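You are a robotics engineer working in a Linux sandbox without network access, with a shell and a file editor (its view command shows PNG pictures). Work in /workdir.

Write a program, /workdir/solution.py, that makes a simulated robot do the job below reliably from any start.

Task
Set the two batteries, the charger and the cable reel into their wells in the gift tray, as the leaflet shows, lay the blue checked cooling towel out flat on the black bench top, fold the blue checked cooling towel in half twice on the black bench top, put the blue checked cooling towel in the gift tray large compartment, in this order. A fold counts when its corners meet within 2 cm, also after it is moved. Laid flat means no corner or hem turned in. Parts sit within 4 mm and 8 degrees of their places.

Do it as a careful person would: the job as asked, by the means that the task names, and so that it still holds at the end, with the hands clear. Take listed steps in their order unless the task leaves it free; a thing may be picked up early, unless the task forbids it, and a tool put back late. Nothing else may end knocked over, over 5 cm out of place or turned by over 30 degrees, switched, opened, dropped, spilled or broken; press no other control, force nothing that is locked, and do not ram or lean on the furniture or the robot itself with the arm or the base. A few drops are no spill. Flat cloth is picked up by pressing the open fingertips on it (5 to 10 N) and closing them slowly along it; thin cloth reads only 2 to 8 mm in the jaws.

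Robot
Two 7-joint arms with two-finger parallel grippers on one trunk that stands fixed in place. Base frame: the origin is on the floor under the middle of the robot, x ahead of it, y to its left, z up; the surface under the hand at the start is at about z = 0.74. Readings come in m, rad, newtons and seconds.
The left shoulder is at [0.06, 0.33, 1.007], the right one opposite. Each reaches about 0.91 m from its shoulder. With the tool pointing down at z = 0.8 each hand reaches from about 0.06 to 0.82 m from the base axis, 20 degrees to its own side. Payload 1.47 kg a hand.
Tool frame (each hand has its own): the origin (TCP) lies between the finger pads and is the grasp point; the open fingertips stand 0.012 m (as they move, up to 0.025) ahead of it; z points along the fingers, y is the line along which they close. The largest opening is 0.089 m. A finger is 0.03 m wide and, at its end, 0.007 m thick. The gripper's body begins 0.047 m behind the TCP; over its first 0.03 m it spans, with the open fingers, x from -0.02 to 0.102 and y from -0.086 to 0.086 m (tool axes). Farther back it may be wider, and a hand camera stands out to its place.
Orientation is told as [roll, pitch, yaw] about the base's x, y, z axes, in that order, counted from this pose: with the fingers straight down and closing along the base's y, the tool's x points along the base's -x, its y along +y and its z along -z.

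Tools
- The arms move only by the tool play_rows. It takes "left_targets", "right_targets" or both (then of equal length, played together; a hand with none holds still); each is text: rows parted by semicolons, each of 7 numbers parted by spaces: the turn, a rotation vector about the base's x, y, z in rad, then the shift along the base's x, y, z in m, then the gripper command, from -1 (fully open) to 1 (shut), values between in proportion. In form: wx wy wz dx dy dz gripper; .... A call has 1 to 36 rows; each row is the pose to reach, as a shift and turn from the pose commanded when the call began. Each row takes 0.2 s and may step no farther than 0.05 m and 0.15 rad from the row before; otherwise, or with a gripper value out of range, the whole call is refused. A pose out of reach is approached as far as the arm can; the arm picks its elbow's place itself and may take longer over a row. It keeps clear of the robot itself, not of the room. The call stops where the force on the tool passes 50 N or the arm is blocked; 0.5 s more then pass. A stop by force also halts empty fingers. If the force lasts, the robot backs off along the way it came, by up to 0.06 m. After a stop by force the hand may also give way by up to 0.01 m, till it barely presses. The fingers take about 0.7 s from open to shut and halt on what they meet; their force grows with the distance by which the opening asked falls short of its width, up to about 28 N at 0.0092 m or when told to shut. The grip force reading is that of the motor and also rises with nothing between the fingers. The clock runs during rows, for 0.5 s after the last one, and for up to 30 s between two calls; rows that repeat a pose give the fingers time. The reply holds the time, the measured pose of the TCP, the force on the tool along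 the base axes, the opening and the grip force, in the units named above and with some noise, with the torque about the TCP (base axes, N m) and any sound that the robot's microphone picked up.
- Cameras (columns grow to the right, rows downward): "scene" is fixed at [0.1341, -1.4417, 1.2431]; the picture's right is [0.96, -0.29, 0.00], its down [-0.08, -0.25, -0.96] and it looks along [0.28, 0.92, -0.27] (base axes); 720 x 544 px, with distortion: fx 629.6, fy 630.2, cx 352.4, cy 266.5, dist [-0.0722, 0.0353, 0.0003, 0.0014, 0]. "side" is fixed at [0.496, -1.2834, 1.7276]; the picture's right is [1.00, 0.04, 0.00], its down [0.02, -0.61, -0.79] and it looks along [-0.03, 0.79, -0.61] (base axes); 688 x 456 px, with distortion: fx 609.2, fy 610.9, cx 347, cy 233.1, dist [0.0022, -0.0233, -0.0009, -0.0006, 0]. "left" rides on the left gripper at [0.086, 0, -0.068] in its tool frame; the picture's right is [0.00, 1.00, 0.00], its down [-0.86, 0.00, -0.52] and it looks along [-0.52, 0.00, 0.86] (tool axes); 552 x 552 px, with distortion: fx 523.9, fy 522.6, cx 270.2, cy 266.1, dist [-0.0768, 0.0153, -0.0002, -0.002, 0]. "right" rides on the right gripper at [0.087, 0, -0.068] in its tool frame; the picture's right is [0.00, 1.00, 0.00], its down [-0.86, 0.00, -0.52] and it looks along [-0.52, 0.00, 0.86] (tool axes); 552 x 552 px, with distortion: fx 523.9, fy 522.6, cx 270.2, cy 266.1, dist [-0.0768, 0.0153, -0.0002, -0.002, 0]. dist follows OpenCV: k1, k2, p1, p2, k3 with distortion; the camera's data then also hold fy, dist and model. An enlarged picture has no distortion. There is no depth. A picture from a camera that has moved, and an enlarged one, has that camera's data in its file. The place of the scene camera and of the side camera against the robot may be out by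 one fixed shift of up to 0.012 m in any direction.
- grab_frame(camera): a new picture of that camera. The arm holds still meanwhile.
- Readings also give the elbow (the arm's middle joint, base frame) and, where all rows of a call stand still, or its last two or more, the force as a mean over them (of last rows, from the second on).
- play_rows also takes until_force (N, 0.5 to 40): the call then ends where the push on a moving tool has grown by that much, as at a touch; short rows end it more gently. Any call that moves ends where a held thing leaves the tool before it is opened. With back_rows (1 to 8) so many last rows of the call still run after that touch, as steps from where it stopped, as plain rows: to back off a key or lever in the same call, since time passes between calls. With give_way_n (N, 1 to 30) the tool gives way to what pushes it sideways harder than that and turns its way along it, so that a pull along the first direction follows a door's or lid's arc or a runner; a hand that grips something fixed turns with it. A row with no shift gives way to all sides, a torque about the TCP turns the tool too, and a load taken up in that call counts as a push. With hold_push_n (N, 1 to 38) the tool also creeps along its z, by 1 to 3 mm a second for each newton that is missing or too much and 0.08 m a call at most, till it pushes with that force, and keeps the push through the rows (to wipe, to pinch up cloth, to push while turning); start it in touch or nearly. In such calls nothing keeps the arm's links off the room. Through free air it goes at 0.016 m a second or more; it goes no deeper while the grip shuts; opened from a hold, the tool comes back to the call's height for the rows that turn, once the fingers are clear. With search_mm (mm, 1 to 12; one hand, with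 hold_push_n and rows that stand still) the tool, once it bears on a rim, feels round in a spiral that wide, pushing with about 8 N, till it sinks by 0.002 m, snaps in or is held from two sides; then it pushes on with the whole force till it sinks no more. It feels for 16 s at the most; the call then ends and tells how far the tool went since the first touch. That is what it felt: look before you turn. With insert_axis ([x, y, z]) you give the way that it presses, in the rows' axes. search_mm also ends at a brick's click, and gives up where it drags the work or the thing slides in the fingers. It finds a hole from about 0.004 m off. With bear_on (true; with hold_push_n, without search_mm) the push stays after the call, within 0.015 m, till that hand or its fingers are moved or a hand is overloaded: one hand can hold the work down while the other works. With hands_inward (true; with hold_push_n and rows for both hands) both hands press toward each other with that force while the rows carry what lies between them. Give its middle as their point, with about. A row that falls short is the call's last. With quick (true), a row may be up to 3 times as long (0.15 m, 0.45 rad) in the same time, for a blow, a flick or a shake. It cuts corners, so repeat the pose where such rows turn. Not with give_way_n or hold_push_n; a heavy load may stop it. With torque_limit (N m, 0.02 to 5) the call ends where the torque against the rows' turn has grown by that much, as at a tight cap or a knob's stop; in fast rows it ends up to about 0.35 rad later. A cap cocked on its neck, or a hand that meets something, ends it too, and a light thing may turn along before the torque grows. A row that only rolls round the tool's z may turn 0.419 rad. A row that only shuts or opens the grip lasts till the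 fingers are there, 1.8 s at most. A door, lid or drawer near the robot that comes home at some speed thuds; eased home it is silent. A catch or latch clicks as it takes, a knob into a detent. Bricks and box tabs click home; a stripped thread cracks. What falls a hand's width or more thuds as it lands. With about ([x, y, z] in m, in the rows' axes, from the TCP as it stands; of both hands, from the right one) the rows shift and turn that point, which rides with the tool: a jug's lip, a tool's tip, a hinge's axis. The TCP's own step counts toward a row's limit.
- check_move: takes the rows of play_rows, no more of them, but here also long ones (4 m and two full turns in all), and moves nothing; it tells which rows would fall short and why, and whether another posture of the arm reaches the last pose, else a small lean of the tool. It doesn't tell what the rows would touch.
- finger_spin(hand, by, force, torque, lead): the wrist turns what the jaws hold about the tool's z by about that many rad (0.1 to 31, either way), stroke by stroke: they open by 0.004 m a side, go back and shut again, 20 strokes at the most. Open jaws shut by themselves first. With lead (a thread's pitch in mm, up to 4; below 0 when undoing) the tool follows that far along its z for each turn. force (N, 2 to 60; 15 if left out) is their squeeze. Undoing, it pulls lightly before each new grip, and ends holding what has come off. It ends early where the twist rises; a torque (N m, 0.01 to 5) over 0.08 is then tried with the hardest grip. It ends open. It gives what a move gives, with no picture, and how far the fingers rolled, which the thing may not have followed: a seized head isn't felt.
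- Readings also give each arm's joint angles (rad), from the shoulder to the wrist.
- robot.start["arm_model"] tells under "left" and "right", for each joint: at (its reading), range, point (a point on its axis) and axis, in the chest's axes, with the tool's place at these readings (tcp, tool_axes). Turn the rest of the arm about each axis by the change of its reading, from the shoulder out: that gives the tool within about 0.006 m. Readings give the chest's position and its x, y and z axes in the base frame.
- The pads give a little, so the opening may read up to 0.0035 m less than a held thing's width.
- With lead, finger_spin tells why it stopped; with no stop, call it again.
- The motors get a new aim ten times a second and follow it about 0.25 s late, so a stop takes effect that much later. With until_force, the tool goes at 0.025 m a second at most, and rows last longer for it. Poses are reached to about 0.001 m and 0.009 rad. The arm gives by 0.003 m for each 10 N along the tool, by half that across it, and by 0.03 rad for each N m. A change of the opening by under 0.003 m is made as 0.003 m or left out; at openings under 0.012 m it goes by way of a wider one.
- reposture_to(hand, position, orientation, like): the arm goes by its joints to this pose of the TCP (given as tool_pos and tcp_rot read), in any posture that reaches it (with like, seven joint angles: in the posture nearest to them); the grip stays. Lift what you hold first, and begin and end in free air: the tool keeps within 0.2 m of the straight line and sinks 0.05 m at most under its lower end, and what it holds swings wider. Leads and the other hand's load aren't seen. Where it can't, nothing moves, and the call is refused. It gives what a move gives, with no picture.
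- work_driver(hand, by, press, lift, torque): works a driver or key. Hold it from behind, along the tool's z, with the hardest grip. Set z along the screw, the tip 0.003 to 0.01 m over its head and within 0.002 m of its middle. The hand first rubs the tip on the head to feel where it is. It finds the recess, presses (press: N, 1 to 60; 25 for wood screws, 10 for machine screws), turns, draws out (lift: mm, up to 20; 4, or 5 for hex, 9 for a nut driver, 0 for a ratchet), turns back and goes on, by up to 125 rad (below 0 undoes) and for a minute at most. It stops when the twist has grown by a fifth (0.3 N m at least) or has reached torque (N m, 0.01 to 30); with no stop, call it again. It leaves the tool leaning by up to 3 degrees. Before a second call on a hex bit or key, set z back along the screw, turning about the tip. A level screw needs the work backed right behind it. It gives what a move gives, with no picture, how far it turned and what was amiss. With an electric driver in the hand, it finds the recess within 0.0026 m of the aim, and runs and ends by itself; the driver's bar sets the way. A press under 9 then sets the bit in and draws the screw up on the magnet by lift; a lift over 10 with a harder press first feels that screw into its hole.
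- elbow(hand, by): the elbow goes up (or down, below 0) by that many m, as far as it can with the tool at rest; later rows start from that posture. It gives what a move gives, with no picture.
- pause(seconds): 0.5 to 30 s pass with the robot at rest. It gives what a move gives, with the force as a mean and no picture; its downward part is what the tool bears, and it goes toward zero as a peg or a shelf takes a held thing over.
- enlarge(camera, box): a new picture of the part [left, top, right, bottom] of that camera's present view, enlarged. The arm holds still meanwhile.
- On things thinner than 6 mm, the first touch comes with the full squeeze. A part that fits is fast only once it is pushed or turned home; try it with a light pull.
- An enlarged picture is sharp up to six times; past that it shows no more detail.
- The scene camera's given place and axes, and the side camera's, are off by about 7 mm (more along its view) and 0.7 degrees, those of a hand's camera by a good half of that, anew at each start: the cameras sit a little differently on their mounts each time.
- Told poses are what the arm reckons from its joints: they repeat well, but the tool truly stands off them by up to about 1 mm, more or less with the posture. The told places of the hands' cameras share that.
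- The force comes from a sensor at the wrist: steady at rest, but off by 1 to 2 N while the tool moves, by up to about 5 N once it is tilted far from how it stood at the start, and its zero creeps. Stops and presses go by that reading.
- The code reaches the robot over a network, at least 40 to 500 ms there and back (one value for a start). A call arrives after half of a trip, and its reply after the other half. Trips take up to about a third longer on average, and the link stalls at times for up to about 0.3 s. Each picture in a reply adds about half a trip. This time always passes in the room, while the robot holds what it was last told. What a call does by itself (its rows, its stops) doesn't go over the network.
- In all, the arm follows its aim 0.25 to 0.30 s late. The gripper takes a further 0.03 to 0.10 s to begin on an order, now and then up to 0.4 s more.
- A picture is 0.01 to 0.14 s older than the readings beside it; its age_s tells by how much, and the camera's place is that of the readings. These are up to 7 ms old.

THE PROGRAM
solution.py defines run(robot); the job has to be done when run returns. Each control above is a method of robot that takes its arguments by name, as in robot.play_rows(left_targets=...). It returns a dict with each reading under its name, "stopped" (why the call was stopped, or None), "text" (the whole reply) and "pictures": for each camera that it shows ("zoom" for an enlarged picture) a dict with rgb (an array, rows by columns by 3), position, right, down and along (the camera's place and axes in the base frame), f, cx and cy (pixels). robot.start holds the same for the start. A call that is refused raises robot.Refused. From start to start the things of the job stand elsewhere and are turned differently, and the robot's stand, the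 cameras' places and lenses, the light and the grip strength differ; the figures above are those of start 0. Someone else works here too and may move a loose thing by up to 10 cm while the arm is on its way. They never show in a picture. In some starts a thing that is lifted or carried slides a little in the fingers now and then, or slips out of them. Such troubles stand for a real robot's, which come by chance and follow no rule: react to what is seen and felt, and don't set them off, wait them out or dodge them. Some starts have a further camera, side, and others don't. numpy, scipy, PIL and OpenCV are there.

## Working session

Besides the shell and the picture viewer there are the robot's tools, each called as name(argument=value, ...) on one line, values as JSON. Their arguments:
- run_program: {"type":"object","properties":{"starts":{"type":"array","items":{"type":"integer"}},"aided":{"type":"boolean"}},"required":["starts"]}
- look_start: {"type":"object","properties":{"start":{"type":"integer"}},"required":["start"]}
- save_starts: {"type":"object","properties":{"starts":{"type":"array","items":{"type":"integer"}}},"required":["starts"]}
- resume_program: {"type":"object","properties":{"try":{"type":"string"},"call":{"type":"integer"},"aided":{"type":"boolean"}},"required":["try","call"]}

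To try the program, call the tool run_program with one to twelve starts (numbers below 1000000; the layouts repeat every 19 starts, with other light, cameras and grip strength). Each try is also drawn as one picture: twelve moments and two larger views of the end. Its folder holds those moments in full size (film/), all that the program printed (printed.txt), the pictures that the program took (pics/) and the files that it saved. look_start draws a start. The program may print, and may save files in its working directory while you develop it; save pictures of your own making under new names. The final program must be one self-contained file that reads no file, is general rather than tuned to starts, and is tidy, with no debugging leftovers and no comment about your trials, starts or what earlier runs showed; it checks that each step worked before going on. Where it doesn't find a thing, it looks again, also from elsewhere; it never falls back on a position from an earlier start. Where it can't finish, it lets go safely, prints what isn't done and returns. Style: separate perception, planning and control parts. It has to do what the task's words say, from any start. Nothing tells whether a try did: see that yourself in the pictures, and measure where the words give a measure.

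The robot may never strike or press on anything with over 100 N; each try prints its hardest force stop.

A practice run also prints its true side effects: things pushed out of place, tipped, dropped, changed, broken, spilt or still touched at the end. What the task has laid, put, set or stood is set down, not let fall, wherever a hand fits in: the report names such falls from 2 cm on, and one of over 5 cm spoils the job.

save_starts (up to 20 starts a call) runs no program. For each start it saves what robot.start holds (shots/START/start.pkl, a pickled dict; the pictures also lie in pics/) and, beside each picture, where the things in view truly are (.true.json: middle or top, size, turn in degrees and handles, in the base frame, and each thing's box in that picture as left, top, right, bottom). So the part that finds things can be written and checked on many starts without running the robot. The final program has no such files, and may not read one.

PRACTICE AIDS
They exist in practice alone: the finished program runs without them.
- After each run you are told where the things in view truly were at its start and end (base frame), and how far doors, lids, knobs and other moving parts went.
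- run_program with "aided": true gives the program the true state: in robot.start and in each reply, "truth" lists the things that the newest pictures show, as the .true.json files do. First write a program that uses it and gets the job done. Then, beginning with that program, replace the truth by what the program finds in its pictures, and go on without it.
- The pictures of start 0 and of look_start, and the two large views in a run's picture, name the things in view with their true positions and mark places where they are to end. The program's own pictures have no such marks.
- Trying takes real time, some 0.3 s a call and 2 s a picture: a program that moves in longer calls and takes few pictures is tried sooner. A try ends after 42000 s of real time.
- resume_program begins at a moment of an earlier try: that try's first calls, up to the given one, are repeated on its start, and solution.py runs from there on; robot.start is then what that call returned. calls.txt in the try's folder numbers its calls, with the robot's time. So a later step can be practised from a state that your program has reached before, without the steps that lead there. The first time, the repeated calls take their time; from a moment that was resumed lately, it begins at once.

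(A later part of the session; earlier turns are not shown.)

run_program(starts=[1,2,3,4,5,6,7,8,9,10,12,14], aided=true)

```text
start 1: the program ran to its end; ended at 5 s after 4 calls; force stops 0; side effects: none; picture: runs/005_start1/film.png
truly, at the start (base frame, m): gift battery middle [0.539, -0.101, 0.749], turned 150.0 degrees; gift battery middle [0.404, -0.262, 0.749], turned -50.0 degrees; charger middle [0.418, -0.407, 0.751], turned -82.0 degrees; cable reel middle [0.51, 0.066, 0.749], turned -112.0 degrees; blue checked cooling towel middle [0.574, 0.339, 0.76], its own corners [[0.513, 0.396, 0.742], [0.474, 0.321, 0.741], [0.713, 0.323, 0.746], [0.672, 0.421, 0.741]], 24% lying open; black bench top top [0.72, -0.02, 0.74], turned 90.0 degrees; gift tray large compartment top [0.61, -0.291, 0.744], turned -90.0 degrees; gift tray middle [0.61, -0.34, 0.755], turned -90.0 degrees
truly, at the end (base frame, m): gift battery middle [0.539, -0.101, 0.749], turned 150.0 degrees; gift battery middle [0.404, -0.262, 0.749], turned -50.0 degrees; charger middle [0.418, -0.407, 0.751], turned -82.0 degrees; cable reel middle [0.51, 0.066, 0.749], turned -112.0 degrees; blue checked cooling towel middle [0.574, 0.339, 0.76], its own corners [[0.513, 0.396, 0.742], [0.474, 0.321, 0.741], [0.713, 0.323, 0.746], [0.672, 0.421, 0.741]], 24% lying open; black bench top top [0.72, -0.02, 0.74], turned 90.0 degrees; gift tray large compartment top [0.61, -0.291, 0.744], turned -90.0 degrees; gift tray middle [0.61, -0.34, 0.755], turned -90.0 degrees
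  snap 0 left  {'top_z': 0.803, 'own_corners': [[0.513, 0.396, 0.742], [0.474, 0.321, 0.741], [0.713, 0.323, 0.746], [0.672, 0.421, 0.741]], 'lies_open': 0.24}
left hand would fall short: row 1 (row 1: the arm is stretched; short by 0.463 m and 0.0 rad; no clear posture reaches the last pose from here)
{'stopped': None, 'text': 'left hand would fall short: row 1, 2 (row 1: joint 7 at its end (1 is at the shoulder); short by 0.002 m and 0.593 rad; another posture of the arm reaches the last pose)', 'left hand would fall short': 'row 1, 2 (row 1: joint 7 at its end (1 is at the shoulder); short by 0.002 m and 0.593 rad; another posture of the arm reaches the last pose)', 'truth': [{'name': 'gift battery', 'centre': [0.539, -0.101, 0.749], 'size': [0.018, 0.065, 0.018], 'yaw': 150.0, 'tilt': 0, 'foot_top_z': [0.74, 0.758]}, {'name': 'gift battery', 'centre': [0.404, -0.262, 0.749], 'size': [0.018, 0.065, 0.018], 'yaw': -50.0, 'tilt': 0, 'foot_top_z': [0.74, 0.758]}, {'name': 'charger', 'centre': [0.418, -0.407, 0.751], 'size': [0.052, 0.036, 0.022], 'yaw': -82.0, 'tilt': 0, 'foot_top_z': [0.74, 0.762]}, {'name': 'cable reel', 'centre': [0.51, 0.066, 0.749], 'size': [0.046, 0.046, 0.018], 'yaw': -112.0, 'tilt': 0, 'foot_top_z': [0.74, 0.758]}, {'name': 'blue checked cooling towel', 'centre': [0.574, 0.339, 0.76], 'corners': [[0.475, 0.376, 0.741], [0.515, 0.277, 0.744], [0.713, 0.323, 0.746], [0.672, 0.421, 0.741]], 'top_z': 0.803, 'own_corners': [[0.513, 0.396, 0.742], [0.474, 0.321, 0.741], [0.713, 0.323, 0.746], [0.672, 0.421, 0.741]], 'lies_open': 0.24}, {'name': 'black bench top', 'top': [0.72, -0.02, 0.74], 'size': [1.18, 0.7], 'yaw': 90.0}, {'name': 'gift tray large compartment', 'top': [0.61, -0.291, 0.744], 'size': [0.196, 0.244], 'yaw': -90.0}, {'name': 'gift tray',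 'centre': [0.61, -0.34, 0.755], 'size': [0.3, 0.25, 0.03], 'yaw': -90.0, 'tilt': 0, 'foot_top_z': [0.74, 0.77]}], 'pictures': {}}

start 2: the program ran to its end; ended at 4 s after 4 calls; force stops 0; side effects: none; picture: runs/005_start2/film.png
truly, at the start (base frame, m): gift battery middle [0.488, 0.038, 0.749], turned -98.0 degrees; gift battery middle [0.417, -0.225, 0.749], turned 79.0 degrees; charger middle [0.423, -0.382, 0.751], turned -110.0 degrees; cable reel middle [0.576, -0.104, 0.749], turned 63.0 degrees; blue checked cooling towel middle [0.65, 0.381, 0.758], its own corners [[0.583, 0.434, 0.741], [0.541, 0.366, 0.741], [0.757, 0.375, 0.742], [0.744, 0.485, 0.741]], 29% lying open; black bench top top [0.72, -0.02, 0.74], turned 90.0 degrees; gift tray large compartment top [0.61, -0.291, 0.744], turned -90.0 degrees; gift tray middle [0.61, -0.34, 0.755], turned -90.0 degrees
truly, at the end (base frame, m): gift battery middle [0.488, 0.038, 0.749], turned -98.0 degrees; gift battery middle [0.417, -0.225, 0.749], turned 79.0 degrees; charger middle [0.423, -0.382, 0.751], turned -110.0 degrees; cable reel middle [0.576, -0.104, 0.749], turned 63.0 degrees; blue checked cooling towel middle [0.65, 0.381, 0.758], its own corners [[0.583, 0.434, 0.741], [0.541, 0.366, 0.741], [0.757, 0.375, 0.742], [0.744, 0.485, 0.741]], 29% lying open; black bench top top [0.72, -0.02, 0.74], turned 90.0 degrees; gift tray large compartment top [0.61, -0.291, 0.744], turned -90.0 degrees; gift tray middle [0.61, -0.34, 0.755], turned -90.0 degrees
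  snap 0 left  {'top_z': 0.798, 'own_corners': [[0.583, 0.434, 0.741], [0.541, 0.366, 0.741], [0.757, 0.375, 0.742], [0.744, 0.485, 0.741]], 'lies_open': 0.29}
left hand would fall short: row 1 (row 1: the arm is stretched; short by 0.553 m and 0.0 rad; no clear posture reaches the last pose from here)
{'stopped': None, 'text': 'left hand would fall short: row 1, 2 (row 1: the arm is stretched; short by 0.002 m and 2.164 rad; no clear posture reaches the last pose from here; it does with the tool turned by [0.0, -0.227, 0.14] rad about the base axes)', 'left hand would fall short': 'row 1, 2 (row 1: the arm is stretched; short by 0.002 m and 2.164 rad; no clear posture reaches the last pose from here; it does with the tool turned by [0.0, -0.227, 0.14] rad about the base axes)', 'truth': [{'name': 'gift battery', 'centre': [0.488, 0.038, 0.749], 'size': [0.018, 0.065, 0.018], 'yaw': -98.0, 'tilt': 0, 'foot_top_z': [0.74, 0.758]}, {'name': 'gift battery', 'centre': [0.417, -0.225, 0.749], 'size': [0.018, 0.065, 0.018], 'yaw': 79.0, 'tilt': 0, 'foot_top_z': [0.74, 0.758]}, {'name': 'charger', 'centre': [0.423, -0.382, 0.751], 'size': [0.052, 0.036, 0.022], 'yaw': -110.0, 'tilt': 0, 'foot_top_z': [0.74, 0.762]}, {'name': 'cable reel', 'centre': [0.576, -0.104, 0.749], 'size': [0.046, 0.046, 0.018], 'yaw': 63.0, 'tilt': 0, 'foot_top_z': [0.74, 0.758]}, {'name': 'blue checked cooling towel', 'centre': [0.65, 0.381, 0.758], 'corners': [[0.542, 0.42, 0.741], [0.598, 0.305, 0.761], [0.753, 0.318, 0.746], [0.744, 0.485, 0.741]], 'top_z': 0.798, 'own_corners': [[0.583, 0.434, 0.741], [0.541, 0.366, 0.741], [0.757, 0.375, 0.742], [0.744, 0.485, 0.741]], 'lies_open': 0.29}, {'name': 'black bench top', 'top': [0.72, -0.02, 0.74], 'size': [1.18, 0.7], 'yaw': 90.0}, {'name': 'gift tray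 large compartment', 'top': [0.61, -0.291, 0.744], 'size': [0.196, 0.244], 'yaw': -90.0}, {'name': 'gift tray', 'centre': [0.61, -0.34, 0.755], 'size': [0.3, 0.25, 0.03], 'yaw': -90.0, 'tilt': 0, 'foot_top_z': [0.74, 0.77]}], 'pictures': {}}

start 3: the program ran to its end; ended at 5 s after 4 calls; force stops 0; side effects: none; picture: runs/005_start3/film.png
truly, at the start (base frame, m): gift battery middle [0.286, -0.175, 0.749], turned 32.0 degrees; gift battery middle [0.322, -0.037, 0.749], turned 176.0 degrees; charger middle [0.314, -0.354, 0.751], turned 91.0 degrees; cable reel middle [0.31, 0.077, 0.749], turned -21.0 degrees; blue checked cooling towel middle [0.591, 0.446, 0.757], its own corners [[0.529, 0.506, 0.741], [0.492, 0.44, 0.741], [0.719, 0.453, 0.742], [0.753, 0.472, 0.741]], 29% lying open; black bench top top [0.62, 0.13, 0.74], turned 90.0 degrees; gift tray large compartment top [0.51, -0.141, 0.744], turned -90.0 degrees; gift tray middle [0.51, -0.19, 0.755], turned -90.0 degrees; leaflet middle [0.849, -0.127, 0.873], turned -93.0 degrees
truly, at the end (base frame, m): gift battery middle [0.286, -0.175, 0.749], turned 32.0 degrees; gift battery middle [0.322, -0.037, 0.749], turned 176.0 degrees; charger middle [0.314, -0.354, 0.751], turned 91.0 degrees; cable reel middle [0.31, 0.077, 0.749], turned -21.0 degrees; blue checked cooling towel middle [0.591, 0.446, 0.757], its own corners [[0.529, 0.506, 0.741], [0.492, 0.44, 0.741], [0.719, 0.453, 0.742], [0.753, 0.472, 0.741]], 29% lying open; black bench top top [0.62, 0.13, 0.74], turned 90.0 degrees; gift tray large compartment top [0.51, -0.141, 0.744], turned -90.0 degrees; gift tray middle [0.51, -0.19, 0.755], turned -90.0 degrees
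  snap 0 left  {'top_z': 0.807, 'own_corners': [[0.529, 0.506, 0.741], [0.492, 0.44, 0.741], [0.719, 0.453, 0.742], [0.753, 0.472, 0.741]], 'lies_open': 0.29}
left hand would fall short: row 1 (row 1: the arm is stretched; short by 0.523 m and 0.0 rad; no clear posture reaches the last pose from here)
{'stopped': None, 'text': 'left hand would fall short: row 1, 2 (row 1: the arm is stretched; short by 0.0 m and 1.902 rad; another posture of the arm reaches the last pose)', 'left hand would fall short': 'row 1, 2 (row 1: the arm is stretched; short by 0.0 m and 1.902 rad; another posture of the arm reaches the last pose)', 'truth': [{'name': 'gift battery', 'centre': [0.286, -0.175, 0.749], 'size': [0.018, 0.065, 0.018], 'yaw': 32.0, 'tilt': 0, 'foot_top_z': [0.74, 0.758]}, {'name': 'gift battery', 'centre': [0.322, -0.037, 0.749], 'size': [0.018, 0.065, 0.018], 'yaw': 176.0, 'tilt': 0, 'foot_top_z': [0.74, 0.758]}, {'name': 'charger', 'centre': [0.314, -0.354, 0.751], 'size': [0.052, 0.036, 0.022], 'yaw': 91.0, 'tilt': 0, 'foot_top_z': [0.74, 0.762]}, {'name': 'cable reel', 'centre': [0.31, 0.077, 0.749], 'size': [0.046, 0.046, 0.018], 'yaw': -21.0, 'tilt': 0, 'foot_top_z': [0.74, 0.758]}, {'name': 'blue checked cooling towel', 'centre': [0.591, 0.446, 0.757], 'corners': [[0.486, 0.506, 0.741], [0.533, 0.377, 0.759], [0.742, 0.422, 0.751], [0.742, 0.482, 0.741]], 'top_z': 0.807, 'own_corners': [[0.529, 0.506, 0.741], [0.492, 0.44, 0.741], [0.719, 0.453, 0.742], [0.753, 0.472, 0.741]], 'lies_open': 0.29}, {'name': 'black bench top', 'top': [0.62, 0.13, 0.74], 'size': [1.18, 0.7], 'yaw': 90.0}, {'name': 'gift tray large compartment', 'top': [0.51, -0.141, 0.744], 'size': [0.196, 0.244], 'yaw': -90.0}, {'name': 'gift tray', 'centre': [0.51, -0.19, 0.755], 'size': [0.3, 0.25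, 0.03], 'yaw': -90.0, 'tilt': 0, 'foot_top_z': [0.74, 0.77]}], 'pictures': {}}

start 4: the program ran to its end; ended at 5 s after 4 calls; force stops 0; side effects: none; picture: runs/005_start4/film.png
truly, at the start (base frame, m): gift battery middle [0.376, 0.132, 0.749], turned 64.0 degrees; gift battery middle [0.321, -0.077, 0.749], turned 61.0 degrees; charger middle [0.429, -0.449, 0.751], turned 168.0 degrees; cable reel middle [0.43, -0.004, 0.749], turned -61.0 degrees; blue checked cooling towel middle [0.573, 0.427, 0.756], its own corners [[0.507, 0.471, 0.741], [0.468, 0.399, 0.741], [0.692, 0.441, 0.741], [0.69, 0.535, 0.741]], 31% lying open; black bench top top [0.62, 0.08, 0.74], turned 90.0 degrees; gift tray large compartment top [0.51, -0.191, 0.744], turned -90.0 degrees; gift tray middle [0.51, -0.24, 0.755], turned -90.0 degrees; leaflet middle [0.795, -0.241, 0.873], turned -78.0 degrees
truly, at the end (base frame, m): gift battery middle [0.376, 0.132, 0.749], turned 64.0 degrees; gift battery middle [0.321, -0.077, 0.749], turned 61.0 degrees; charger middle [0.429, -0.449, 0.751], turned 168.0 degrees; cable reel middle [0.43, -0.004, 0.749], turned -61.0 degrees; blue checked cooling towel middle [0.573, 0.427, 0.756], its own corners [[0.507, 0.471, 0.741], [0.468, 0.399, 0.741], [0.692, 0.441, 0.741], [0.69, 0.535, 0.741]], 31% lying open; black bench top top [0.62, 0.08, 0.74], turned 90.0 degrees; gift tray large compartment top [0.51, -0.191, 0.744], turned -90.0 degrees; gift tray middle [0.51, -0.24, 0.755], turned -90.0 degrees
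  snap 0 left  {'top_z': 0.796, 'own_corners': [[0.507, 0.471, 0.741], [0.468, 0.399, 0.741], [0.692, 0.441, 0.741], [0.69, 0.535, 0.741]], 'lies_open': 0.31}
left hand would fall short: row 1 (row 1: the arm is stretched; short by 0.496 m and 0.0 rad; no clear posture reaches the last pose from here)
{'stopped': None, 'text': 'left hand would fall short: row 1, 2 (row 1: the arm is stretched; short by 0.002 m and 1.484 rad; another posture of the arm reaches the last pose)', 'left hand would fall short': 'row 1, 2 (row 1: the arm is stretched; short by 0.002 m and 1.484 rad; another posture of the arm reaches the last pose)', 'truth': [{'name': 'gift battery', 'centre': [0.376, 0.132, 0.749], 'size': [0.018, 0.065, 0.018], 'yaw': 64.0, 'tilt': 0, 'foot_top_z': [0.74, 0.758]}, {'name': 'gift battery', 'centre': [0.321, -0.077, 0.749], 'size': [0.018, 0.065, 0.018], 'yaw': 61.0, 'tilt': 0, 'foot_top_z': [0.74, 0.758]}, {'name': 'charger', 'centre': [0.429, -0.449, 0.751], 'size': [0.052, 0.036, 0.022], 'yaw': 168.0, 'tilt': 0, 'foot_top_z': [0.74, 0.762]}, {'name': 'cable reel', 'centre': [0.43, -0.004, 0.749], 'size': [0.046, 0.046, 0.018], 'yaw': -61.0, 'tilt': 0, 'foot_top_z': [0.74, 0.758]}, {'name': 'blue checked cooling towel', 'centre': [0.573, 0.427, 0.756], 'corners': [[0.464, 0.464, 0.743], [0.525, 0.346, 0.76], [0.71, 0.414, 0.745], [0.69, 0.535, 0.741]], 'top_z': 0.796, 'own_corners': [[0.507, 0.471, 0.741], [0.468, 0.399, 0.741], [0.692, 0.441, 0.741], [0.69, 0.535, 0.741]], 'lies_open': 0.31}, {'name': 'black bench top', 'top': [0.62, 0.08, 0.74], 'size': [1.18, 0.7], 'yaw': 90.0}, {'name': 'gift tray large compartment', 'top': [0.51, -0.191, 0.744], 'size': [0.196, 0.244], 'yaw': -90.0}, {'name': 'gift tray', 'centre': [0.51, -0.24, 0.755], 'size': [0.3, 0.25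, 0.03], 'yaw': -90.0, 'tilt': 0, 'foot_top_z': [0.74, 0.77]}], 'pictures': {}}

start 5: the program ran to its end; ended at 6 s after 4 calls; force stops 0; side effects: none; picture: runs/005_start5/film.png
truly, at the start (base frame, m): gift battery middle [0.317, -0.113, 0.749], turned 12.0 degrees; gift battery middle [0.326, -0.209, 0.749], turned 50.0 degrees; charger middle [0.404, -0.402, 0.751], turned 16.0 degrees; cable reel middle [0.35, 0.033, 0.749], turned 7.0 degrees; blue checked cooling towel middle [0.567, 0.47, 0.758], its own corners [[0.529, 0.548, 0.741], [0.461, 0.5, 0.741], [0.695, 0.42, 0.749], [0.695, 0.502, 0.741]], 27% lying open; black bench top top [0.62, 0.13, 0.74], turned 90.0 degrees; gift tray large compartment top [0.51, -0.141, 0.744], turned -90.0 degrees; gift tray middle [0.51, -0.19, 0.755], turned -90.0 degrees
truly, at the end (base frame, m): gift battery middle [0.317, -0.113, 0.749], turned 12.0 degrees; gift battery middle [0.326, -0.209, 0.749], turned 50.0 degrees; charger middle [0.404, -0.402, 0.751], turned 16.0 degrees; cable reel middle [0.35, 0.033, 0.749], turned 7.0 degrees; blue checked cooling towel middle [0.567, 0.47, 0.758], its own corners [[0.529, 0.548, 0.741], [0.461, 0.5, 0.741], [0.695, 0.42, 0.749], [0.695, 0.502, 0.741]], 27% lying open; black bench top top [0.62, 0.13, 0.74], turned 90.0 degrees; gift tray large compartment top [0.51, -0.141, 0.744], turned -90.0 degrees; gift tray middle [0.51, -0.19, 0.755], turned -90.0 degrees
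  snap 0 left  {'top_z': 0.799, 'own_corners': [[0.529, 0.548, 0.741], [0.461, 0.5, 0.741], [0.695, 0.42, 0.749], [0.695, 0.502, 0.741]], 'lies_open': 0.27}
left hand would fall short: row 1 (row 1: the arm is stretched; short by 0.51 m and 0.0 rad; no clear posture reaches the last pose from here)
{'stopped': None, 'text': 'left hand would fall short: row 1, 2 (row 1: the arm is stretched; short by 0.002 m and 1.728 rad; another posture of the arm reaches the last pose)', 'left hand would fall short': 'row 1, 2 (row 1: the arm is stretched; short by 0.002 m and 1.728 rad; another posture of the arm reaches the last pose)', 'truth': [{'name': 'gift battery', 'centre': [0.317, -0.113, 0.749], 'size': [0.018, 0.065, 0.018], 'yaw': 12.0, 'tilt': 0, 'foot_top_z': [0.74, 0.758]}, {'name': 'gift battery', 'centre': [0.326, -0.209, 0.749], 'size': [0.018, 0.065, 0.018], 'yaw': 50.0, 'tilt': 0, 'foot_top_z': [0.74, 0.758]}, {'name': 'charger', 'centre': [0.404, -0.402, 0.751], 'size': [0.052, 0.036, 0.022], 'yaw': 16.0, 'tilt': 0, 'foot_top_z': [0.74, 0.762]}, {'name': 'cable reel', 'centre': [0.35, 0.033, 0.749], 'size': [0.046, 0.046, 0.018], 'yaw': 7.0, 'tilt': 0, 'foot_top_z': [0.74, 0.758]}, {'name': 'blue checked cooling towel', 'centre': [0.567, 0.47, 0.758], 'corners': [[0.484, 0.43, 0.76], [0.669, 0.383, 0.746], [0.695, 0.502, 0.741], [0.487, 0.56, 0.744]], 'top_z': 0.799, 'own_corners': [[0.529, 0.548, 0.741], [0.461, 0.5, 0.741], [0.695, 0.42, 0.749], [0.695, 0.502, 0.741]], 'lies_open': 0.27}, {'name': 'black bench top', 'top': [0.62, 0.13, 0.74], 'size': [1.18, 0.7], 'yaw': 90.0}, {'name': 'gift tray large compartment', 'top': [0.51, -0.141, 0.744], 'size': [0.196, 0.244], 'yaw': -90.0}, {'name': 'gift tray', 'centre': [0.51, -0.19, 0.755], 'size': [0.3, 0.25, 0.03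], 'yaw': -90.0, 'tilt': 0, 'foot_top_z': [0.74, 0.77]}], 'pictures': {}}

start 6: the program ran to its end; ended at 6 s after 4 calls; force stops 0; side effects: none; picture: runs/005_start6/film.png
truly, at the start (base frame, m): gift battery middle [0.492, 0.223, 0.749], turned -96.0 degrees; gift battery middle [0.323, -0.044, 0.749], turned -94.0 degrees; charger middle [0.321, -0.263, 0.751], turned 9.0 degrees; cable reel middle [0.473, 0.092, 0.749], turned -98.0 degrees; blue checked cooling towel middle [0.56, 0.485, 0.757], its own corners [[0.533, 0.569, 0.741], [0.462, 0.522, 0.741], [0.642, 0.403, 0.749], [0.724, 0.524, 0.741]], 32% lying open; black bench top top [0.62, 0.13, 0.74], turned 90.0 degrees; gift tray large compartment top [0.51, -0.141, 0.744], turned -90.0 degrees; gift tray middle [0.51, -0.19, 0.755], turned -90.0 degrees; leaflet middle [0.77, -0.144, 0.873], turned -93.0 degrees
truly, at the end (base frame, m): gift battery middle [0.492, 0.223, 0.749], turned -96.0 degrees; gift battery middle [0.323, -0.044, 0.749], turned -94.0 degrees; charger middle [0.321, -0.263, 0.751], turned 9.0 degrees; cable reel middle [0.473, 0.092, 0.749], turned -98.0 degrees; blue checked cooling towel middle [0.56, 0.485, 0.757], its own corners [[0.533, 0.569, 0.741], [0.462, 0.522, 0.741], [0.642, 0.403, 0.749], [0.724, 0.524, 0.741]], 32% lying open; black bench top top [0.62, 0.13, 0.74], turned 90.0 degrees; gift tray large compartment top [0.51, -0.141, 0.744], turned -90.0 degrees; gift tray middle [0.51, -0.19, 0.755], turned -90.0 degrees
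  snap 0 left  {'top_z': 0.801, 'own_corners': [[0.533, 0.569, 0.741], [0.462, 0.522, 0.741], [0.642, 0.403, 0.749], [0.724, 0.524, 0.741]], 'lies_open': 0.32}
left hand would fall short: row 1 (row 1: the arm is stretched; short by 0.514 m and 0.0 rad; no clear posture reaches the last pose from here)
{'stopped': None, 'text': 'left hand would fall short: row 1, 2 (row 1: the arm is stretched; short by 0.002 m and 1.728 rad; another posture of the arm reaches the last pose)', 'left hand would fall short': 'row 1, 2 (row 1: the arm is stretched; short by 0.002 m and 1.728 rad; another posture of the arm reaches the last pose)', 'truth': [{'name': 'gift battery', 'centre': [0.492, 0.223, 0.749], 'size': [0.018, 0.065, 0.018], 'yaw': -96.0, 'tilt': 0, 'foot_top_z': [0.74, 0.758]}, {'name': 'gift battery', 'centre': [0.323, -0.044, 0.749], 'size': [0.018, 0.065, 0.018], 'yaw': -94.0, 'tilt': 0, 'foot_top_z': [0.74, 0.758]}, {'name': 'charger', 'centre': [0.321, -0.263, 0.751], 'size': [0.052, 0.036, 0.022], 'yaw': 9.0, 'tilt': 0, 'foot_top_z': [0.74, 0.762]}, {'name': 'cable reel', 'centre': [0.473, 0.092, 0.749], 'size': [0.046, 0.046, 0.018], 'yaw': -98.0, 'tilt': 0, 'foot_top_z': [0.74, 0.758]}, {'name': 'blue checked cooling towel', 'centre': [0.56, 0.485, 0.757], 'corners': [[0.472, 0.451, 0.765], [0.641, 0.383, 0.757], [0.724, 0.524, 0.741], [0.491, 0.58, 0.741]], 'top_z': 0.801, 'own_corners': [[0.533, 0.569, 0.741], [0.462, 0.522, 0.741], [0.642, 0.403, 0.749], [0.724, 0.524, 0.741]], 'lies_open': 0.32}, {'name': 'black bench top', 'top': [0.62, 0.13, 0.74], 'size': [1.18, 0.7], 'yaw': 90.0}, {'name': 'gift tray large compartment', 'top': [0.51, -0.141, 0.744], 'size': [0.196, 0.244], 'yaw': -90.0}, {'name': 'gift tray', 'centre': [0.51, -0.19, 0.755], 'size': [0.3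, 0.25, 0.03], 'yaw': -90.0, 'tilt': 0, 'foot_top_z': [0.74, 0.77]}], 'pictures': {}}

start 7: the program ran to its end; ended at 5 s after 4 calls; force stops 0; side effects: none; picture: runs/005_start7/film.png
truly, at the start (base frame, m): gift battery middle [0.409, 0.118, 0.749], turned -82.0 degrees; gift battery middle [0.265, -0.27, 0.749], turned -175.0 degrees; charger middle [0.384, -0.498, 0.751], turned 147.0 degrees; cable reel middle [0.284, -0.079, 0.749], turned -93.0 degrees; blue checked cooling towel middle [0.419, 0.325, 0.758], its own corners [[0.397, 0.416, 0.741], [0.326, 0.383, 0.741], [0.5, 0.247, 0.741], [0.558, 0.369, 0.741]], 27% lying open; black bench top top [0.57, 0.03, 0.74], turned 90.0 degrees; gift tray large compartment top [0.46, -0.241, 0.744], turned -90.0 degrees; gift tray middle [0.46, -0.29, 0.755], turned -90.0 degrees; leaflet middle [0.78, -0.241, 0.873], turned -100.0 degrees
truly, at the end (base frame, m): gift battery middle [0.409, 0.118, 0.749], turned -82.0 degrees; gift battery middle [0.265, -0.27, 0.749], turned -175.0 degrees; charger middle [0.384, -0.498, 0.751], turned 147.0 degrees; cable reel middle [0.284, -0.079, 0.749], turned -93.0 degrees; blue checked cooling towel middle [0.419, 0.325, 0.758], its own corners [[0.397, 0.416, 0.741], [0.326, 0.383, 0.741], [0.5, 0.247, 0.741], [0.558, 0.369, 0.741]], 27% lying open; black bench top top [0.57, 0.03, 0.74], turned 90.0 degrees; gift tray large compartment top [0.46, -0.241, 0.744], turned -90.0 degrees; gift tray middle [0.46, -0.29, 0.755], turned -90.0 degrees
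  snap 0 left  {'top_z': 0.801, 'own_corners': [[0.397, 0.416, 0.741], [0.326, 0.383, 0.741], [0.5, 0.247, 0.741], [0.558, 0.369, 0.741]], 'lies_open': 0.27}
left hand would fall short: row 1 (row 1: the arm is stretched; short by 0.304 m and 0.0 rad; no clear posture reaches the last pose from here)
{'stopped': None, 'text': 'every row is in reach', 'every row is in reach': '', 'truth': [{'name': 'gift battery', 'centre': [0.409, 0.118, 0.749], 'size': [0.018, 0.065, 0.018], 'yaw': -82.0, 'tilt': 0, 'foot_top_z': [0.74, 0.758]}, {'name': 'gift battery', 'centre': [0.265, -0.27, 0.749], 'size': [0.018, 0.065, 0.018], 'yaw': -175.0, 'tilt': 0, 'foot_top_z': [0.74, 0.758]}, {'name': 'charger', 'centre': [0.384, -0.498, 0.751], 'size': [0.052, 0.036, 0.022], 'yaw': 147.0, 'tilt': 0, 'foot_top_z': [0.74, 0.762]}, {'name': 'cable reel', 'centre': [0.284, -0.079, 0.749], 'size': [0.046, 0.046, 0.018], 'yaw': -93.0, 'tilt': 0, 'foot_top_z': [0.74, 0.758]}, {'name': 'blue checked cooling towel', 'centre': [0.419, 0.325, 0.758], 'corners': [[0.34, 0.297, 0.769], [0.501, 0.219, 0.745], [0.558, 0.369, 0.741], [0.355, 0.427, 0.743]], 'top_z': 0.801, 'own_corners': [[0.397, 0.416, 0.741], [0.326, 0.383, 0.741], [0.5, 0.247, 0.741], [0.558, 0.369, 0.741]], 'lies_open': 0.27}, {'name': 'black bench top', 'top': [0.57, 0.03, 0.74], 'size': [1.18, 0.7], 'yaw': 90.0}, {'name': 'gift tray large compartment', 'top': [0.46, -0.241, 0.744], 'size': [0.196, 0.244], 'yaw': -90.0}, {'name': 'gift tray', 'centre': [0.46, -0.29, 0.755], 'size': [0.3, 0.25, 0.03], 'yaw': -90.0, 'tilt': 0, 'foot_top_z': [0.74, 0.77]}], 'pictures': {}}

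start 8: the program ran to its end; ended at 5 s after 4 calls; force stops 0; side effects: none; picture: runs/005_start8/film.png
truly, at the start (base frame, m): gift battery middle [0.387, -0.179, 0.749], turned 14.0 degrees; gift battery middle [0.445, 0.004, 0.749], turned -126.0 degrees; charger middle [0.369, -0.394, 0.751], turned 27.0 degrees; cable reel middle [0.524, -0.04, 0.749], turned -97.0 degrees; blue checked cooling towel middle [0.635, 0.386, 0.756], its own corners [[0.574, 0.431, 0.741], [0.522, 0.37, 0.741], [0.751, 0.408, 0.742], [0.757, 0.475, 0.741]], 30% lying open; black bench top top [0.67, -0.02, 0.74], turned 90.0 degrees; gift tray large compartment top [0.56, -0.291, 0.744], turned -90.0 degrees; gift tray middle [0.56, -0.34, 0.755], turned -90.0 degrees
truly, at the end (base frame, m): gift battery middle [0.387, -0.179, 0.749], turned 14.0 degrees; gift battery middle [0.445, 0.004, 0.749], turned -126.0 degrees; charger middle [0.369, -0.394, 0.751], turned 27.0 degrees; cable reel middle [0.524, -0.04, 0.749], turned -97.0 degrees; blue checked cooling towel middle [0.635, 0.386, 0.756], its own corners [[0.574, 0.431, 0.741], [0.522, 0.37, 0.741], [0.751, 0.408, 0.742], [0.757, 0.475, 0.741]], 30% lying open; black bench top top [0.67, -0.02, 0.74], turned 90.0 degrees; gift tray large compartment top [0.56, -0.291, 0.744], turned -90.0 degrees; gift tray middle [0.56, -0.34, 0.755], turned -90.0 degrees
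  snap 0 left  {'top_z': 0.791, 'own_corners': [[0.574, 0.431, 0.741], [0.522, 0.37, 0.741], [0.751, 0.408, 0.742], [0.757, 0.475, 0.741]], 'lies_open': 0.3}
left hand would fall short: row 1 (row 1: the arm is stretched; short by 0.539 m and 0.0 rad; no clear posture reaches the last pose from here)
{'stopped': None, 'text': 'left hand would fall short: row 1, 2 (row 1: the arm is stretched; short by 0.001 m and 2.059 rad; another posture of the arm reaches the last pose)', 'left hand would fall short': 'row 1, 2 (row 1: the arm is stretched; short by 0.001 m and 2.059 rad; another posture of the arm reaches the last pose)', 'truth': [{'name': 'gift battery', 'centre': [0.387, -0.179, 0.749], 'size': [0.018, 0.065, 0.018], 'yaw': 14.0, 'tilt': 0, 'foot_top_z': [0.74, 0.758]}, {'name': 'gift battery', 'centre': [0.445, 0.004, 0.749], 'size': [0.018, 0.065, 0.018], 'yaw': -126.0, 'tilt': 0, 'foot_top_z': [0.74, 0.758]}, {'name': 'charger', 'centre': [0.369, -0.394, 0.751], 'size': [0.052, 0.036, 0.022], 'yaw': 27.0, 'tilt': 0, 'foot_top_z': [0.74, 0.762]}, {'name': 'cable reel', 'centre': [0.524, -0.04, 0.749], 'size': [0.046, 0.046, 0.018], 'yaw': -97.0, 'tilt': 0, 'foot_top_z': [0.74, 0.758]}, {'name': 'blue checked cooling towel', 'centre': [0.635, 0.386, 0.756], 'corners': [[0.531, 0.432, 0.744], [0.577, 0.307, 0.757], [0.768, 0.349, 0.753], [0.757, 0.475, 0.741]], 'top_z': 0.791, 'own_corners': [[0.574, 0.431, 0.741], [0.522, 0.37, 0.741], [0.751, 0.408, 0.742], [0.757, 0.475, 0.741]], 'lies_open': 0.3}, {'name': 'black bench top', 'top': [0.67, -0.02, 0.74], 'size': [1.18, 0.7], 'yaw': 90.0}, {'name': 'gift tray large compartment', 'top': [0.56, -0.291, 0.744], 'size': [0.196, 0.244], 'yaw': -90.0}, {'name': 'gift tray', 'centre': [0.56, -0.34, 0.755], 'size': [0.3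, 0.25, 0.03], 'yaw': -90.0, 'tilt': 0, 'foot_top_z': [0.74, 0.77]}], 'pictures': {}}

start 9: the program ran to its end; ended at 5 s after 4 calls; force stops 0; side effects: none; picture: runs/005_start9/film.png
truly, at the start (base frame, m): gift battery middle [0.348, 0.13, 0.749], turned 67.0 degrees; gift battery middle [0.258, -0.061, 0.749], turned 134.0 degrees; charger middle [0.29, -0.245, 0.751], turned -84.0 degrees; cable reel middle [0.391, 0.022, 0.749], turned -31.0 degrees; blue checked cooling towel middle [0.494, 0.434, 0.76], its own corners [[0.416, 0.488, 0.742], [0.397, 0.412, 0.741], [0.63, 0.461, 0.741], [0.601, 0.529, 0.741]], 27% lying open; black bench top top [0.57, 0.13, 0.74], turned 90.0 degrees; gift tray large compartment top [0.46, -0.141, 0.744], turned -90.0 degrees; gift tray middle [0.46, -0.19, 0.755], turned -90.0 degrees; leaflet middle [0.746, -0.04, 0.873], turned -86.0 degrees
truly, at the end (base frame, m): gift battery middle [0.348, 0.13, 0.749], turned 67.0 degrees; gift battery middle [0.258, -0.061, 0.749], turned 134.0 degrees; charger middle [0.29, -0.245, 0.751], turned -84.0 degrees; cable reel middle [0.391, 0.022, 0.749], turned -31.0 degrees; blue checked cooling towel middle [0.494, 0.434, 0.76], its own corners [[0.416, 0.488, 0.742], [0.397, 0.412, 0.741], [0.63, 0.461, 0.741], [0.601, 0.529, 0.741]], 27% lying open; black bench top top [0.57, 0.13, 0.74], turned 90.0 degrees; gift tray large compartment top [0.46, -0.141, 0.744], turned -90.0 degrees; gift tray middle [0.46, -0.19, 0.755], turned -90.0 degrees
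  snap 0 left  {'top_z': 0.806, 'own_corners': [[0.416, 0.488, 0.742], [0.397, 0.412, 0.741], [0.63, 0.461, 0.741], [0.601, 0.529, 0.741]], 'lies_open': 0.27}
left hand would fall short: row 1 (row 1: the arm is stretched; short by 0.418 m and 0.0 rad; no clear posture reaches the last pose from here)
{'stopped': None, 'text': 'left hand would fall short: row 1, 2 (row 1: joint 7 at its end (1 is at the shoulder); short by 0.0 m and 0.454 rad; another posture of the arm reaches the last pose)', 'left hand would fall short': 'row 1, 2 (row 1: joint 7 at its end (1 is at the shoulder); short by 0.0 m and 0.454 rad; another posture of the arm reaches the last pose)', 'truth': [{'name': 'gift battery', 'centre': [0.348, 0.13, 0.749], 'size': [0.018, 0.065, 0.018], 'yaw': 67.0, 'tilt': 0, 'foot_top_z': [0.74, 0.758]}, {'name': 'gift battery', 'centre': [0.258, -0.061, 0.749], 'size': [0.018, 0.065, 0.018], 'yaw': 134.0, 'tilt': 0, 'foot_top_z': [0.74, 0.758]}, {'name': 'charger', 'centre': [0.29, -0.245, 0.751], 'size': [0.052, 0.036, 0.022], 'yaw': -84.0, 'tilt': 0, 'foot_top_z': [0.74, 0.762]}, {'name': 'cable reel', 'centre': [0.391, 0.022, 0.749], 'size': [0.046, 0.046, 0.018], 'yaw': -31.0, 'tilt': 0, 'foot_top_z': [0.74, 0.758]}, {'name': 'blue checked cooling towel', 'centre': [0.494, 0.434, 0.76], 'corners': [[0.389, 0.477, 0.748], [0.393, 0.391, 0.741], [0.638, 0.445, 0.758], [0.601, 0.529, 0.741]], 'top_z': 0.806, 'own_corners': [[0.416, 0.488, 0.742], [0.397, 0.412, 0.741], [0.63, 0.461, 0.741], [0.601, 0.529, 0.741]], 'lies_open': 0.27}, {'name': 'black bench top', 'top': [0.57, 0.13, 0.74], 'size': [1.18, 0.7], 'yaw': 90.0}, {'name': 'gift tray large compartment', 'top': [0.46, -0.141, 0.744], 'size': [0.196, 0.244], 'yaw': -90.0}, {'name': 'gift tray', 'centre':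 [0.46, -0.19, 0.755], 'size': [0.3, 0.25, 0.03], 'yaw': -90.0, 'tilt': 0, 'foot_top_z': [0.74, 0.77]}], 'pictures': {}}

start 10: the program ran to its end; ended at 5 s after 4 calls; force stops 0; side effects: none; picture: runs/005_start10/film.png
truly, at the start (base frame, m): gift battery middle [0.28, -0.245, 0.749], turned -168.0 degrees; gift battery middle [0.399, -0.455, 0.749], turned 145.0 degrees; charger middle [0.341, -0.277, 0.751], turned 60.0 degrees; cable reel middle [0.408, 0.089, 0.749], turned 85.0 degrees; blue checked cooling towel middle [0.589, 0.377, 0.757], its own corners [[0.544, 0.443, 0.741], [0.48, 0.394, 0.741], [0.72, 0.384, 0.741], [0.745, 0.411, 0.741]], 29% lying open; black bench top top [0.62, 0.08, 0.74], turned 90.0 degrees; gift tray large compartment top [0.51, -0.191, 0.744], turned -90.0 degrees; gift tray middle [0.51, -0.24, 0.755], turned -90.0 degrees
truly, at the end (base frame, m): gift battery middle [0.28, -0.245, 0.749], turned -168.0 degrees; gift battery middle [0.399, -0.455, 0.749], turned 145.0 degrees; charger middle [0.341, -0.277, 0.751], turned 60.0 degrees; cable reel middle [0.408, 0.089, 0.749], turned 85.0 degrees; blue checked cooling towel middle [0.589, 0.377, 0.757], its own corners [[0.544, 0.443, 0.741], [0.48, 0.394, 0.741], [0.72, 0.384, 0.741], [0.745, 0.411, 0.741]], 29% lying open; black bench top top [0.62, 0.08, 0.74], turned 90.0 degrees; gift tray large compartment top [0.51, -0.191, 0.744], turned -90.0 degrees; gift tray middle [0.51, -0.24, 0.755], turned -90.0 degrees
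  snap 0 left  {'top_z': 0.802, 'own_corners': [[0.544, 0.443, 0.741], [0.48, 0.394, 0.741], [0.72, 0.384, 0.741], [0.745, 0.411, 0.741]], 'lies_open': 0.29}
left hand would fall short: row 1 (row 1: the arm is stretched; short by 0.491 m and 0.0 rad; no clear posture reaches the last pose from here)
{'stopped': None, 'text': 'left hand would fall short: row 1, 2 (row 1: the arm is stretched; short by 0.002 m and 1.501 rad; another posture of the arm reaches the last pose)', 'left hand would fall short': 'row 1, 2 (row 1: the arm is stretched; short by 0.002 m and 1.501 rad; another posture of the arm reaches the last pose)', 'truth': [{'name': 'gift battery', 'centre': [0.28, -0.245, 0.749], 'size': [0.018, 0.065, 0.018], 'yaw': -168.0, 'tilt': 0, 'foot_top_z': [0.74, 0.758]}, {'name': 'gift battery', 'centre': [0.399, -0.455, 0.749], 'size': [0.018, 0.065, 0.018], 'yaw': 145.0, 'tilt': 0, 'foot_top_z': [0.74, 0.758]}, {'name': 'charger', 'centre': [0.341, -0.277, 0.751], 'size': [0.052, 0.036, 0.022], 'yaw': 60.0, 'tilt': 0, 'foot_top_z': [0.74, 0.762]}, {'name': 'cable reel', 'centre': [0.408, 0.089, 0.749], 'size': [0.046, 0.046, 0.018], 'yaw': 85.0, 'tilt': 0, 'foot_top_z': [0.74, 0.758]}, {'name': 'blue checked cooling towel', 'centre': [0.589, 0.377, 0.757], 'corners': [[0.504, 0.335, 0.76], [0.699, 0.309, 0.762], [0.745, 0.411, 0.741], [0.503, 0.452, 0.741]], 'top_z': 0.802, 'own_corners': [[0.544, 0.443, 0.741], [0.48, 0.394, 0.741], [0.72, 0.384, 0.741], [0.745, 0.411, 0.741]], 'lies_open': 0.29}, {'name': 'black bench top', 'top': [0.62, 0.08, 0.74], 'size': [1.18, 0.7], 'yaw': 90.0}, {'name': 'gift tray large compartment', 'top': [0.51, -0.191, 0.744], 'size': [0.196, 0.244], 'yaw': -90.0}, {'name': 'gift tray', 'centre': [0.51, -0.24, 0.755], 'size': [0.3, 0.25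, 0.03], 'yaw': -90.0, 'tilt': 0, 'foot_top_z': [0.74, 0.77]}], 'pictures': {}}

start 12: the program ran to its end; ended at 5 s after 4 calls; force stops 0; side effects: none; picture: runs/005_start12/film.png
truly, at the start (base frame, m): gift battery middle [0.34, -0.268, 0.749], turned 11.0 degrees; gift battery middle [0.418, -0.079, 0.749], turned -89.0 degrees; charger middle [0.367, -0.394, 0.751], turned -54.0 degrees; cable reel middle [0.383, 0.064, 0.749], turned 15.0 degrees; blue checked cooling towel middle [0.627, 0.29, 0.757], its own corners [[0.604, 0.367, 0.741], [0.526, 0.345, 0.741], [0.735, 0.192, 0.741], [0.791, 0.271, 0.741]], 30% lying open; black bench top top [0.67, 0.03, 0.74], turned 90.0 degrees; gift tray large compartment top [0.56, -0.241, 0.744], turned -90.0 degrees; gift tray middle [0.56, -0.29, 0.755], turned -90.0 degrees; leaflet middle [0.831, -0.193, 0.873], turned -83.0 degrees
truly, at the end (base frame, m): gift battery middle [0.34, -0.268, 0.749], turned 11.0 degrees; gift battery middle [0.418, -0.079, 0.749], turned -89.0 degrees; charger middle [0.367, -0.394, 0.751], turned -54.0 degrees; cable reel middle [0.383, 0.064, 0.749], turned 15.0 degrees; blue checked cooling towel middle [0.627, 0.29, 0.757], its own corners [[0.604, 0.367, 0.741], [0.526, 0.345, 0.741], [0.735, 0.192, 0.741], [0.791, 0.271, 0.741]], 30% lying open; black bench top top [0.67, 0.03, 0.74], turned 90.0 degrees; gift tray large compartment top [0.56, -0.241, 0.744], turned -90.0 degrees; gift tray middle [0.56, -0.29, 0.755], turned -90.0 degrees
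  snap 0 left  {'top_z': 0.801, 'own_corners': [[0.604, 0.367, 0.741], [0.526, 0.345, 0.741], [0.735, 0.192, 0.741], [0.791, 0.271, 0.741]], 'lies_open': 0.3}
left hand would fall short: row 1 (row 1: the arm is stretched; short by 0.503 m and 0.0 rad; no clear posture reaches the last pose from here)
{'stopped': None, 'text': 'left hand would fall short: row 1, 2 (row 1: the arm is stretched; short by 0.0 m and 1.763 rad; another posture of the arm reaches the last pose)', 'left hand would fall short': 'row 1, 2 (row 1: the arm is stretched; short by 0.0 m and 1.763 rad; another posture of the arm reaches the last pose)', 'truth': [{'name': 'gift battery', 'centre': [0.34, -0.268, 0.749], 'size': [0.018, 0.065, 0.018], 'yaw': 11.0, 'tilt': 0, 'foot_top_z': [0.74, 0.758]}, {'name': 'gift battery', 'centre': [0.418, -0.079, 0.749], 'size': [0.018, 0.065, 0.018], 'yaw': -89.0, 'tilt': 0, 'foot_top_z': [0.74, 0.758]}, {'name': 'charger', 'centre': [0.367, -0.394, 0.751], 'size': [0.052, 0.036, 0.022], 'yaw': -54.0, 'tilt': 0, 'foot_top_z': [0.74, 0.762]}, {'name': 'cable reel', 'centre': [0.383, 0.064, 0.749], 'size': [0.046, 0.046, 0.018], 'yaw': 15.0, 'tilt': 0, 'foot_top_z': [0.74, 0.758]}, {'name': 'blue checked cooling towel', 'centre': [0.627, 0.29, 0.757], 'corners': [[0.543, 0.258, 0.757], [0.725, 0.179, 0.741], [0.791, 0.271, 0.741], [0.566, 0.389, 0.741]], 'top_z': 0.801, 'own_corners': [[0.604, 0.367, 0.741], [0.526, 0.345, 0.741], [0.735, 0.192, 0.741], [0.791, 0.271, 0.741]], 'lies_open': 0.3}, {'name': 'black bench top', 'top': [0.67, 0.03, 0.74], 'size': [1.18, 0.7], 'yaw': 90.0}, {'name': 'gift tray large compartment', 'top': [0.56, -0.241, 0.744], 'size': [0.196, 0.244], 'yaw': -90.0}, {'name': 'gift tray', 'centre': [0.56, -0.29, 0.755], 'size': [0.3, 0.25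, 0.03], 'yaw': -90.0, 'tilt': 0, 'foot_top_z': [0.74, 0.77]}], 'pictures': {}}

start 14: the program ran to its end; ended at 5 s after 4 calls; force stops 0; side effects: none; picture: runs/005_start14/film.png
truly, at the start (base frame, m): gift battery middle [0.526, 0.14, 0.749], turned 128.0 degrees; gift battery middle [0.4, 0.003, 0.749], turned -158.0 degrees; charger middle [0.355, -0.36, 0.751], turned -145.0 degrees; cable reel middle [0.369, -0.113, 0.749], turned -49.0 degrees; blue checked cooling towel middle [0.56, 0.375, 0.76], its own corners [[0.518, 0.443, 0.741], [0.476, 0.4, 0.741], [0.687, 0.356, 0.741], [0.681, 0.423, 0.746]], 24% lying open; black bench top top [0.67, 0.08, 0.74], turned 90.0 degrees; gift tray large compartment top [0.56, -0.191, 0.744], turned -90.0 degrees; gift tray middle [0.56, -0.24, 0.755], turned -90.0 degrees
truly, at the end (base frame, m): gift battery middle [0.526, 0.14, 0.749], turned 128.0 degrees; gift battery middle [0.4, 0.003, 0.749], turned -158.0 degrees; charger middle [0.355, -0.36, 0.751], turned -145.0 degrees; cable reel middle [0.369, -0.113, 0.749], turned -49.0 degrees; blue checked cooling towel middle [0.56, 0.375, 0.76], its own corners [[0.518, 0.443, 0.741], [0.476, 0.4, 0.741], [0.687, 0.356, 0.741], [0.681, 0.423, 0.746]], 24% lying open; black bench top top [0.67, 0.08, 0.74], turned 90.0 degrees; gift tray large compartment top [0.56, -0.191, 0.744], turned -90.0 degrees; gift tray middle [0.56, -0.24, 0.755], turned -90.0 degrees
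  snap 0 left  {'top_z': 0.806, 'own_corners': [[0.518, 0.443, 0.741], [0.476, 0.4, 0.741], [0.687, 0.356, 0.741], [0.681, 0.423, 0.746]], 'lies_open': 0.24}
left hand would fall short: row 1 (row 1: the arm is stretched; short by 0.46 m and 0.0 rad; no clear posture reaches the last pose from here)
{'stopped': None, 'text': 'left hand would fall short: row 1, 2 (row 1: joint 7 at its end (1 is at the shoulder); short by 0.001 m and 0.593 rad; another posture of the arm reaches the last pose)', 'left hand would fall short': 'row 1, 2 (row 1: joint 7 at its end (1 is at the shoulder); short by 0.001 m and 0.593 rad; another posture of the arm reaches the last pose)', 'truth': [{'name': 'gift battery', 'centre': [0.526, 0.14, 0.749], 'size': [0.018, 0.065, 0.018], 'yaw': 128.0, 'tilt': 0, 'foot_top_z': [0.74, 0.758]}, {'name': 'gift battery', 'centre': [0.4, 0.003, 0.749], 'size': [0.018, 0.065, 0.018], 'yaw': -158.0, 'tilt': 0, 'foot_top_z': [0.74, 0.758]}, {'name': 'charger', 'centre': [0.355, -0.36, 0.751], 'size': [0.052, 0.036, 0.022], 'yaw': -145.0, 'tilt': 0, 'foot_top_z': [0.74, 0.762]}, {'name': 'cable reel', 'centre': [0.369, -0.113, 0.749], 'size': [0.046, 0.046, 0.018], 'yaw': -49.0, 'tilt': 0, 'foot_top_z': [0.74, 0.758]}, {'name': 'blue checked cooling towel', 'centre': [0.56, 0.375, 0.76], 'corners': [[0.476, 0.438, 0.741], [0.479, 0.332, 0.77], [0.689, 0.307, 0.753], [0.681, 0.423, 0.746]], 'top_z': 0.806, 'own_corners': [[0.518, 0.443, 0.741], [0.476, 0.4, 0.741], [0.687, 0.356, 0.741], [0.681, 0.423, 0.746]], 'lies_open': 0.24}, {'name': 'black bench top', 'top': [0.67, 0.08, 0.74], 'size': [1.18, 0.7], 'yaw': 90.0}, {'name': 'gift tray large compartment', 'top': [0.56, -0.191, 0.744], 'size': [0.196, 0.244], 'yaw': -90.0}, {'name': 'gift tray', 'centre':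 [0.56, -0.24, 0.755], 'size': [0.3, 0.25, 0.03], 'yaw': -90.0, 'tilt': 0, 'foot_top_z': [0.74, 0.77]}], 'pictures': {}}
```

```bash
cd /workdir; ls runs
```

```text
002_start0
003_start0
004_start0
005_start1
005_start10
005_start12
005_start14
005_start2
005_start3
005_start4
005_start5
005_start6
005_start7
005_start8
005_start9
```

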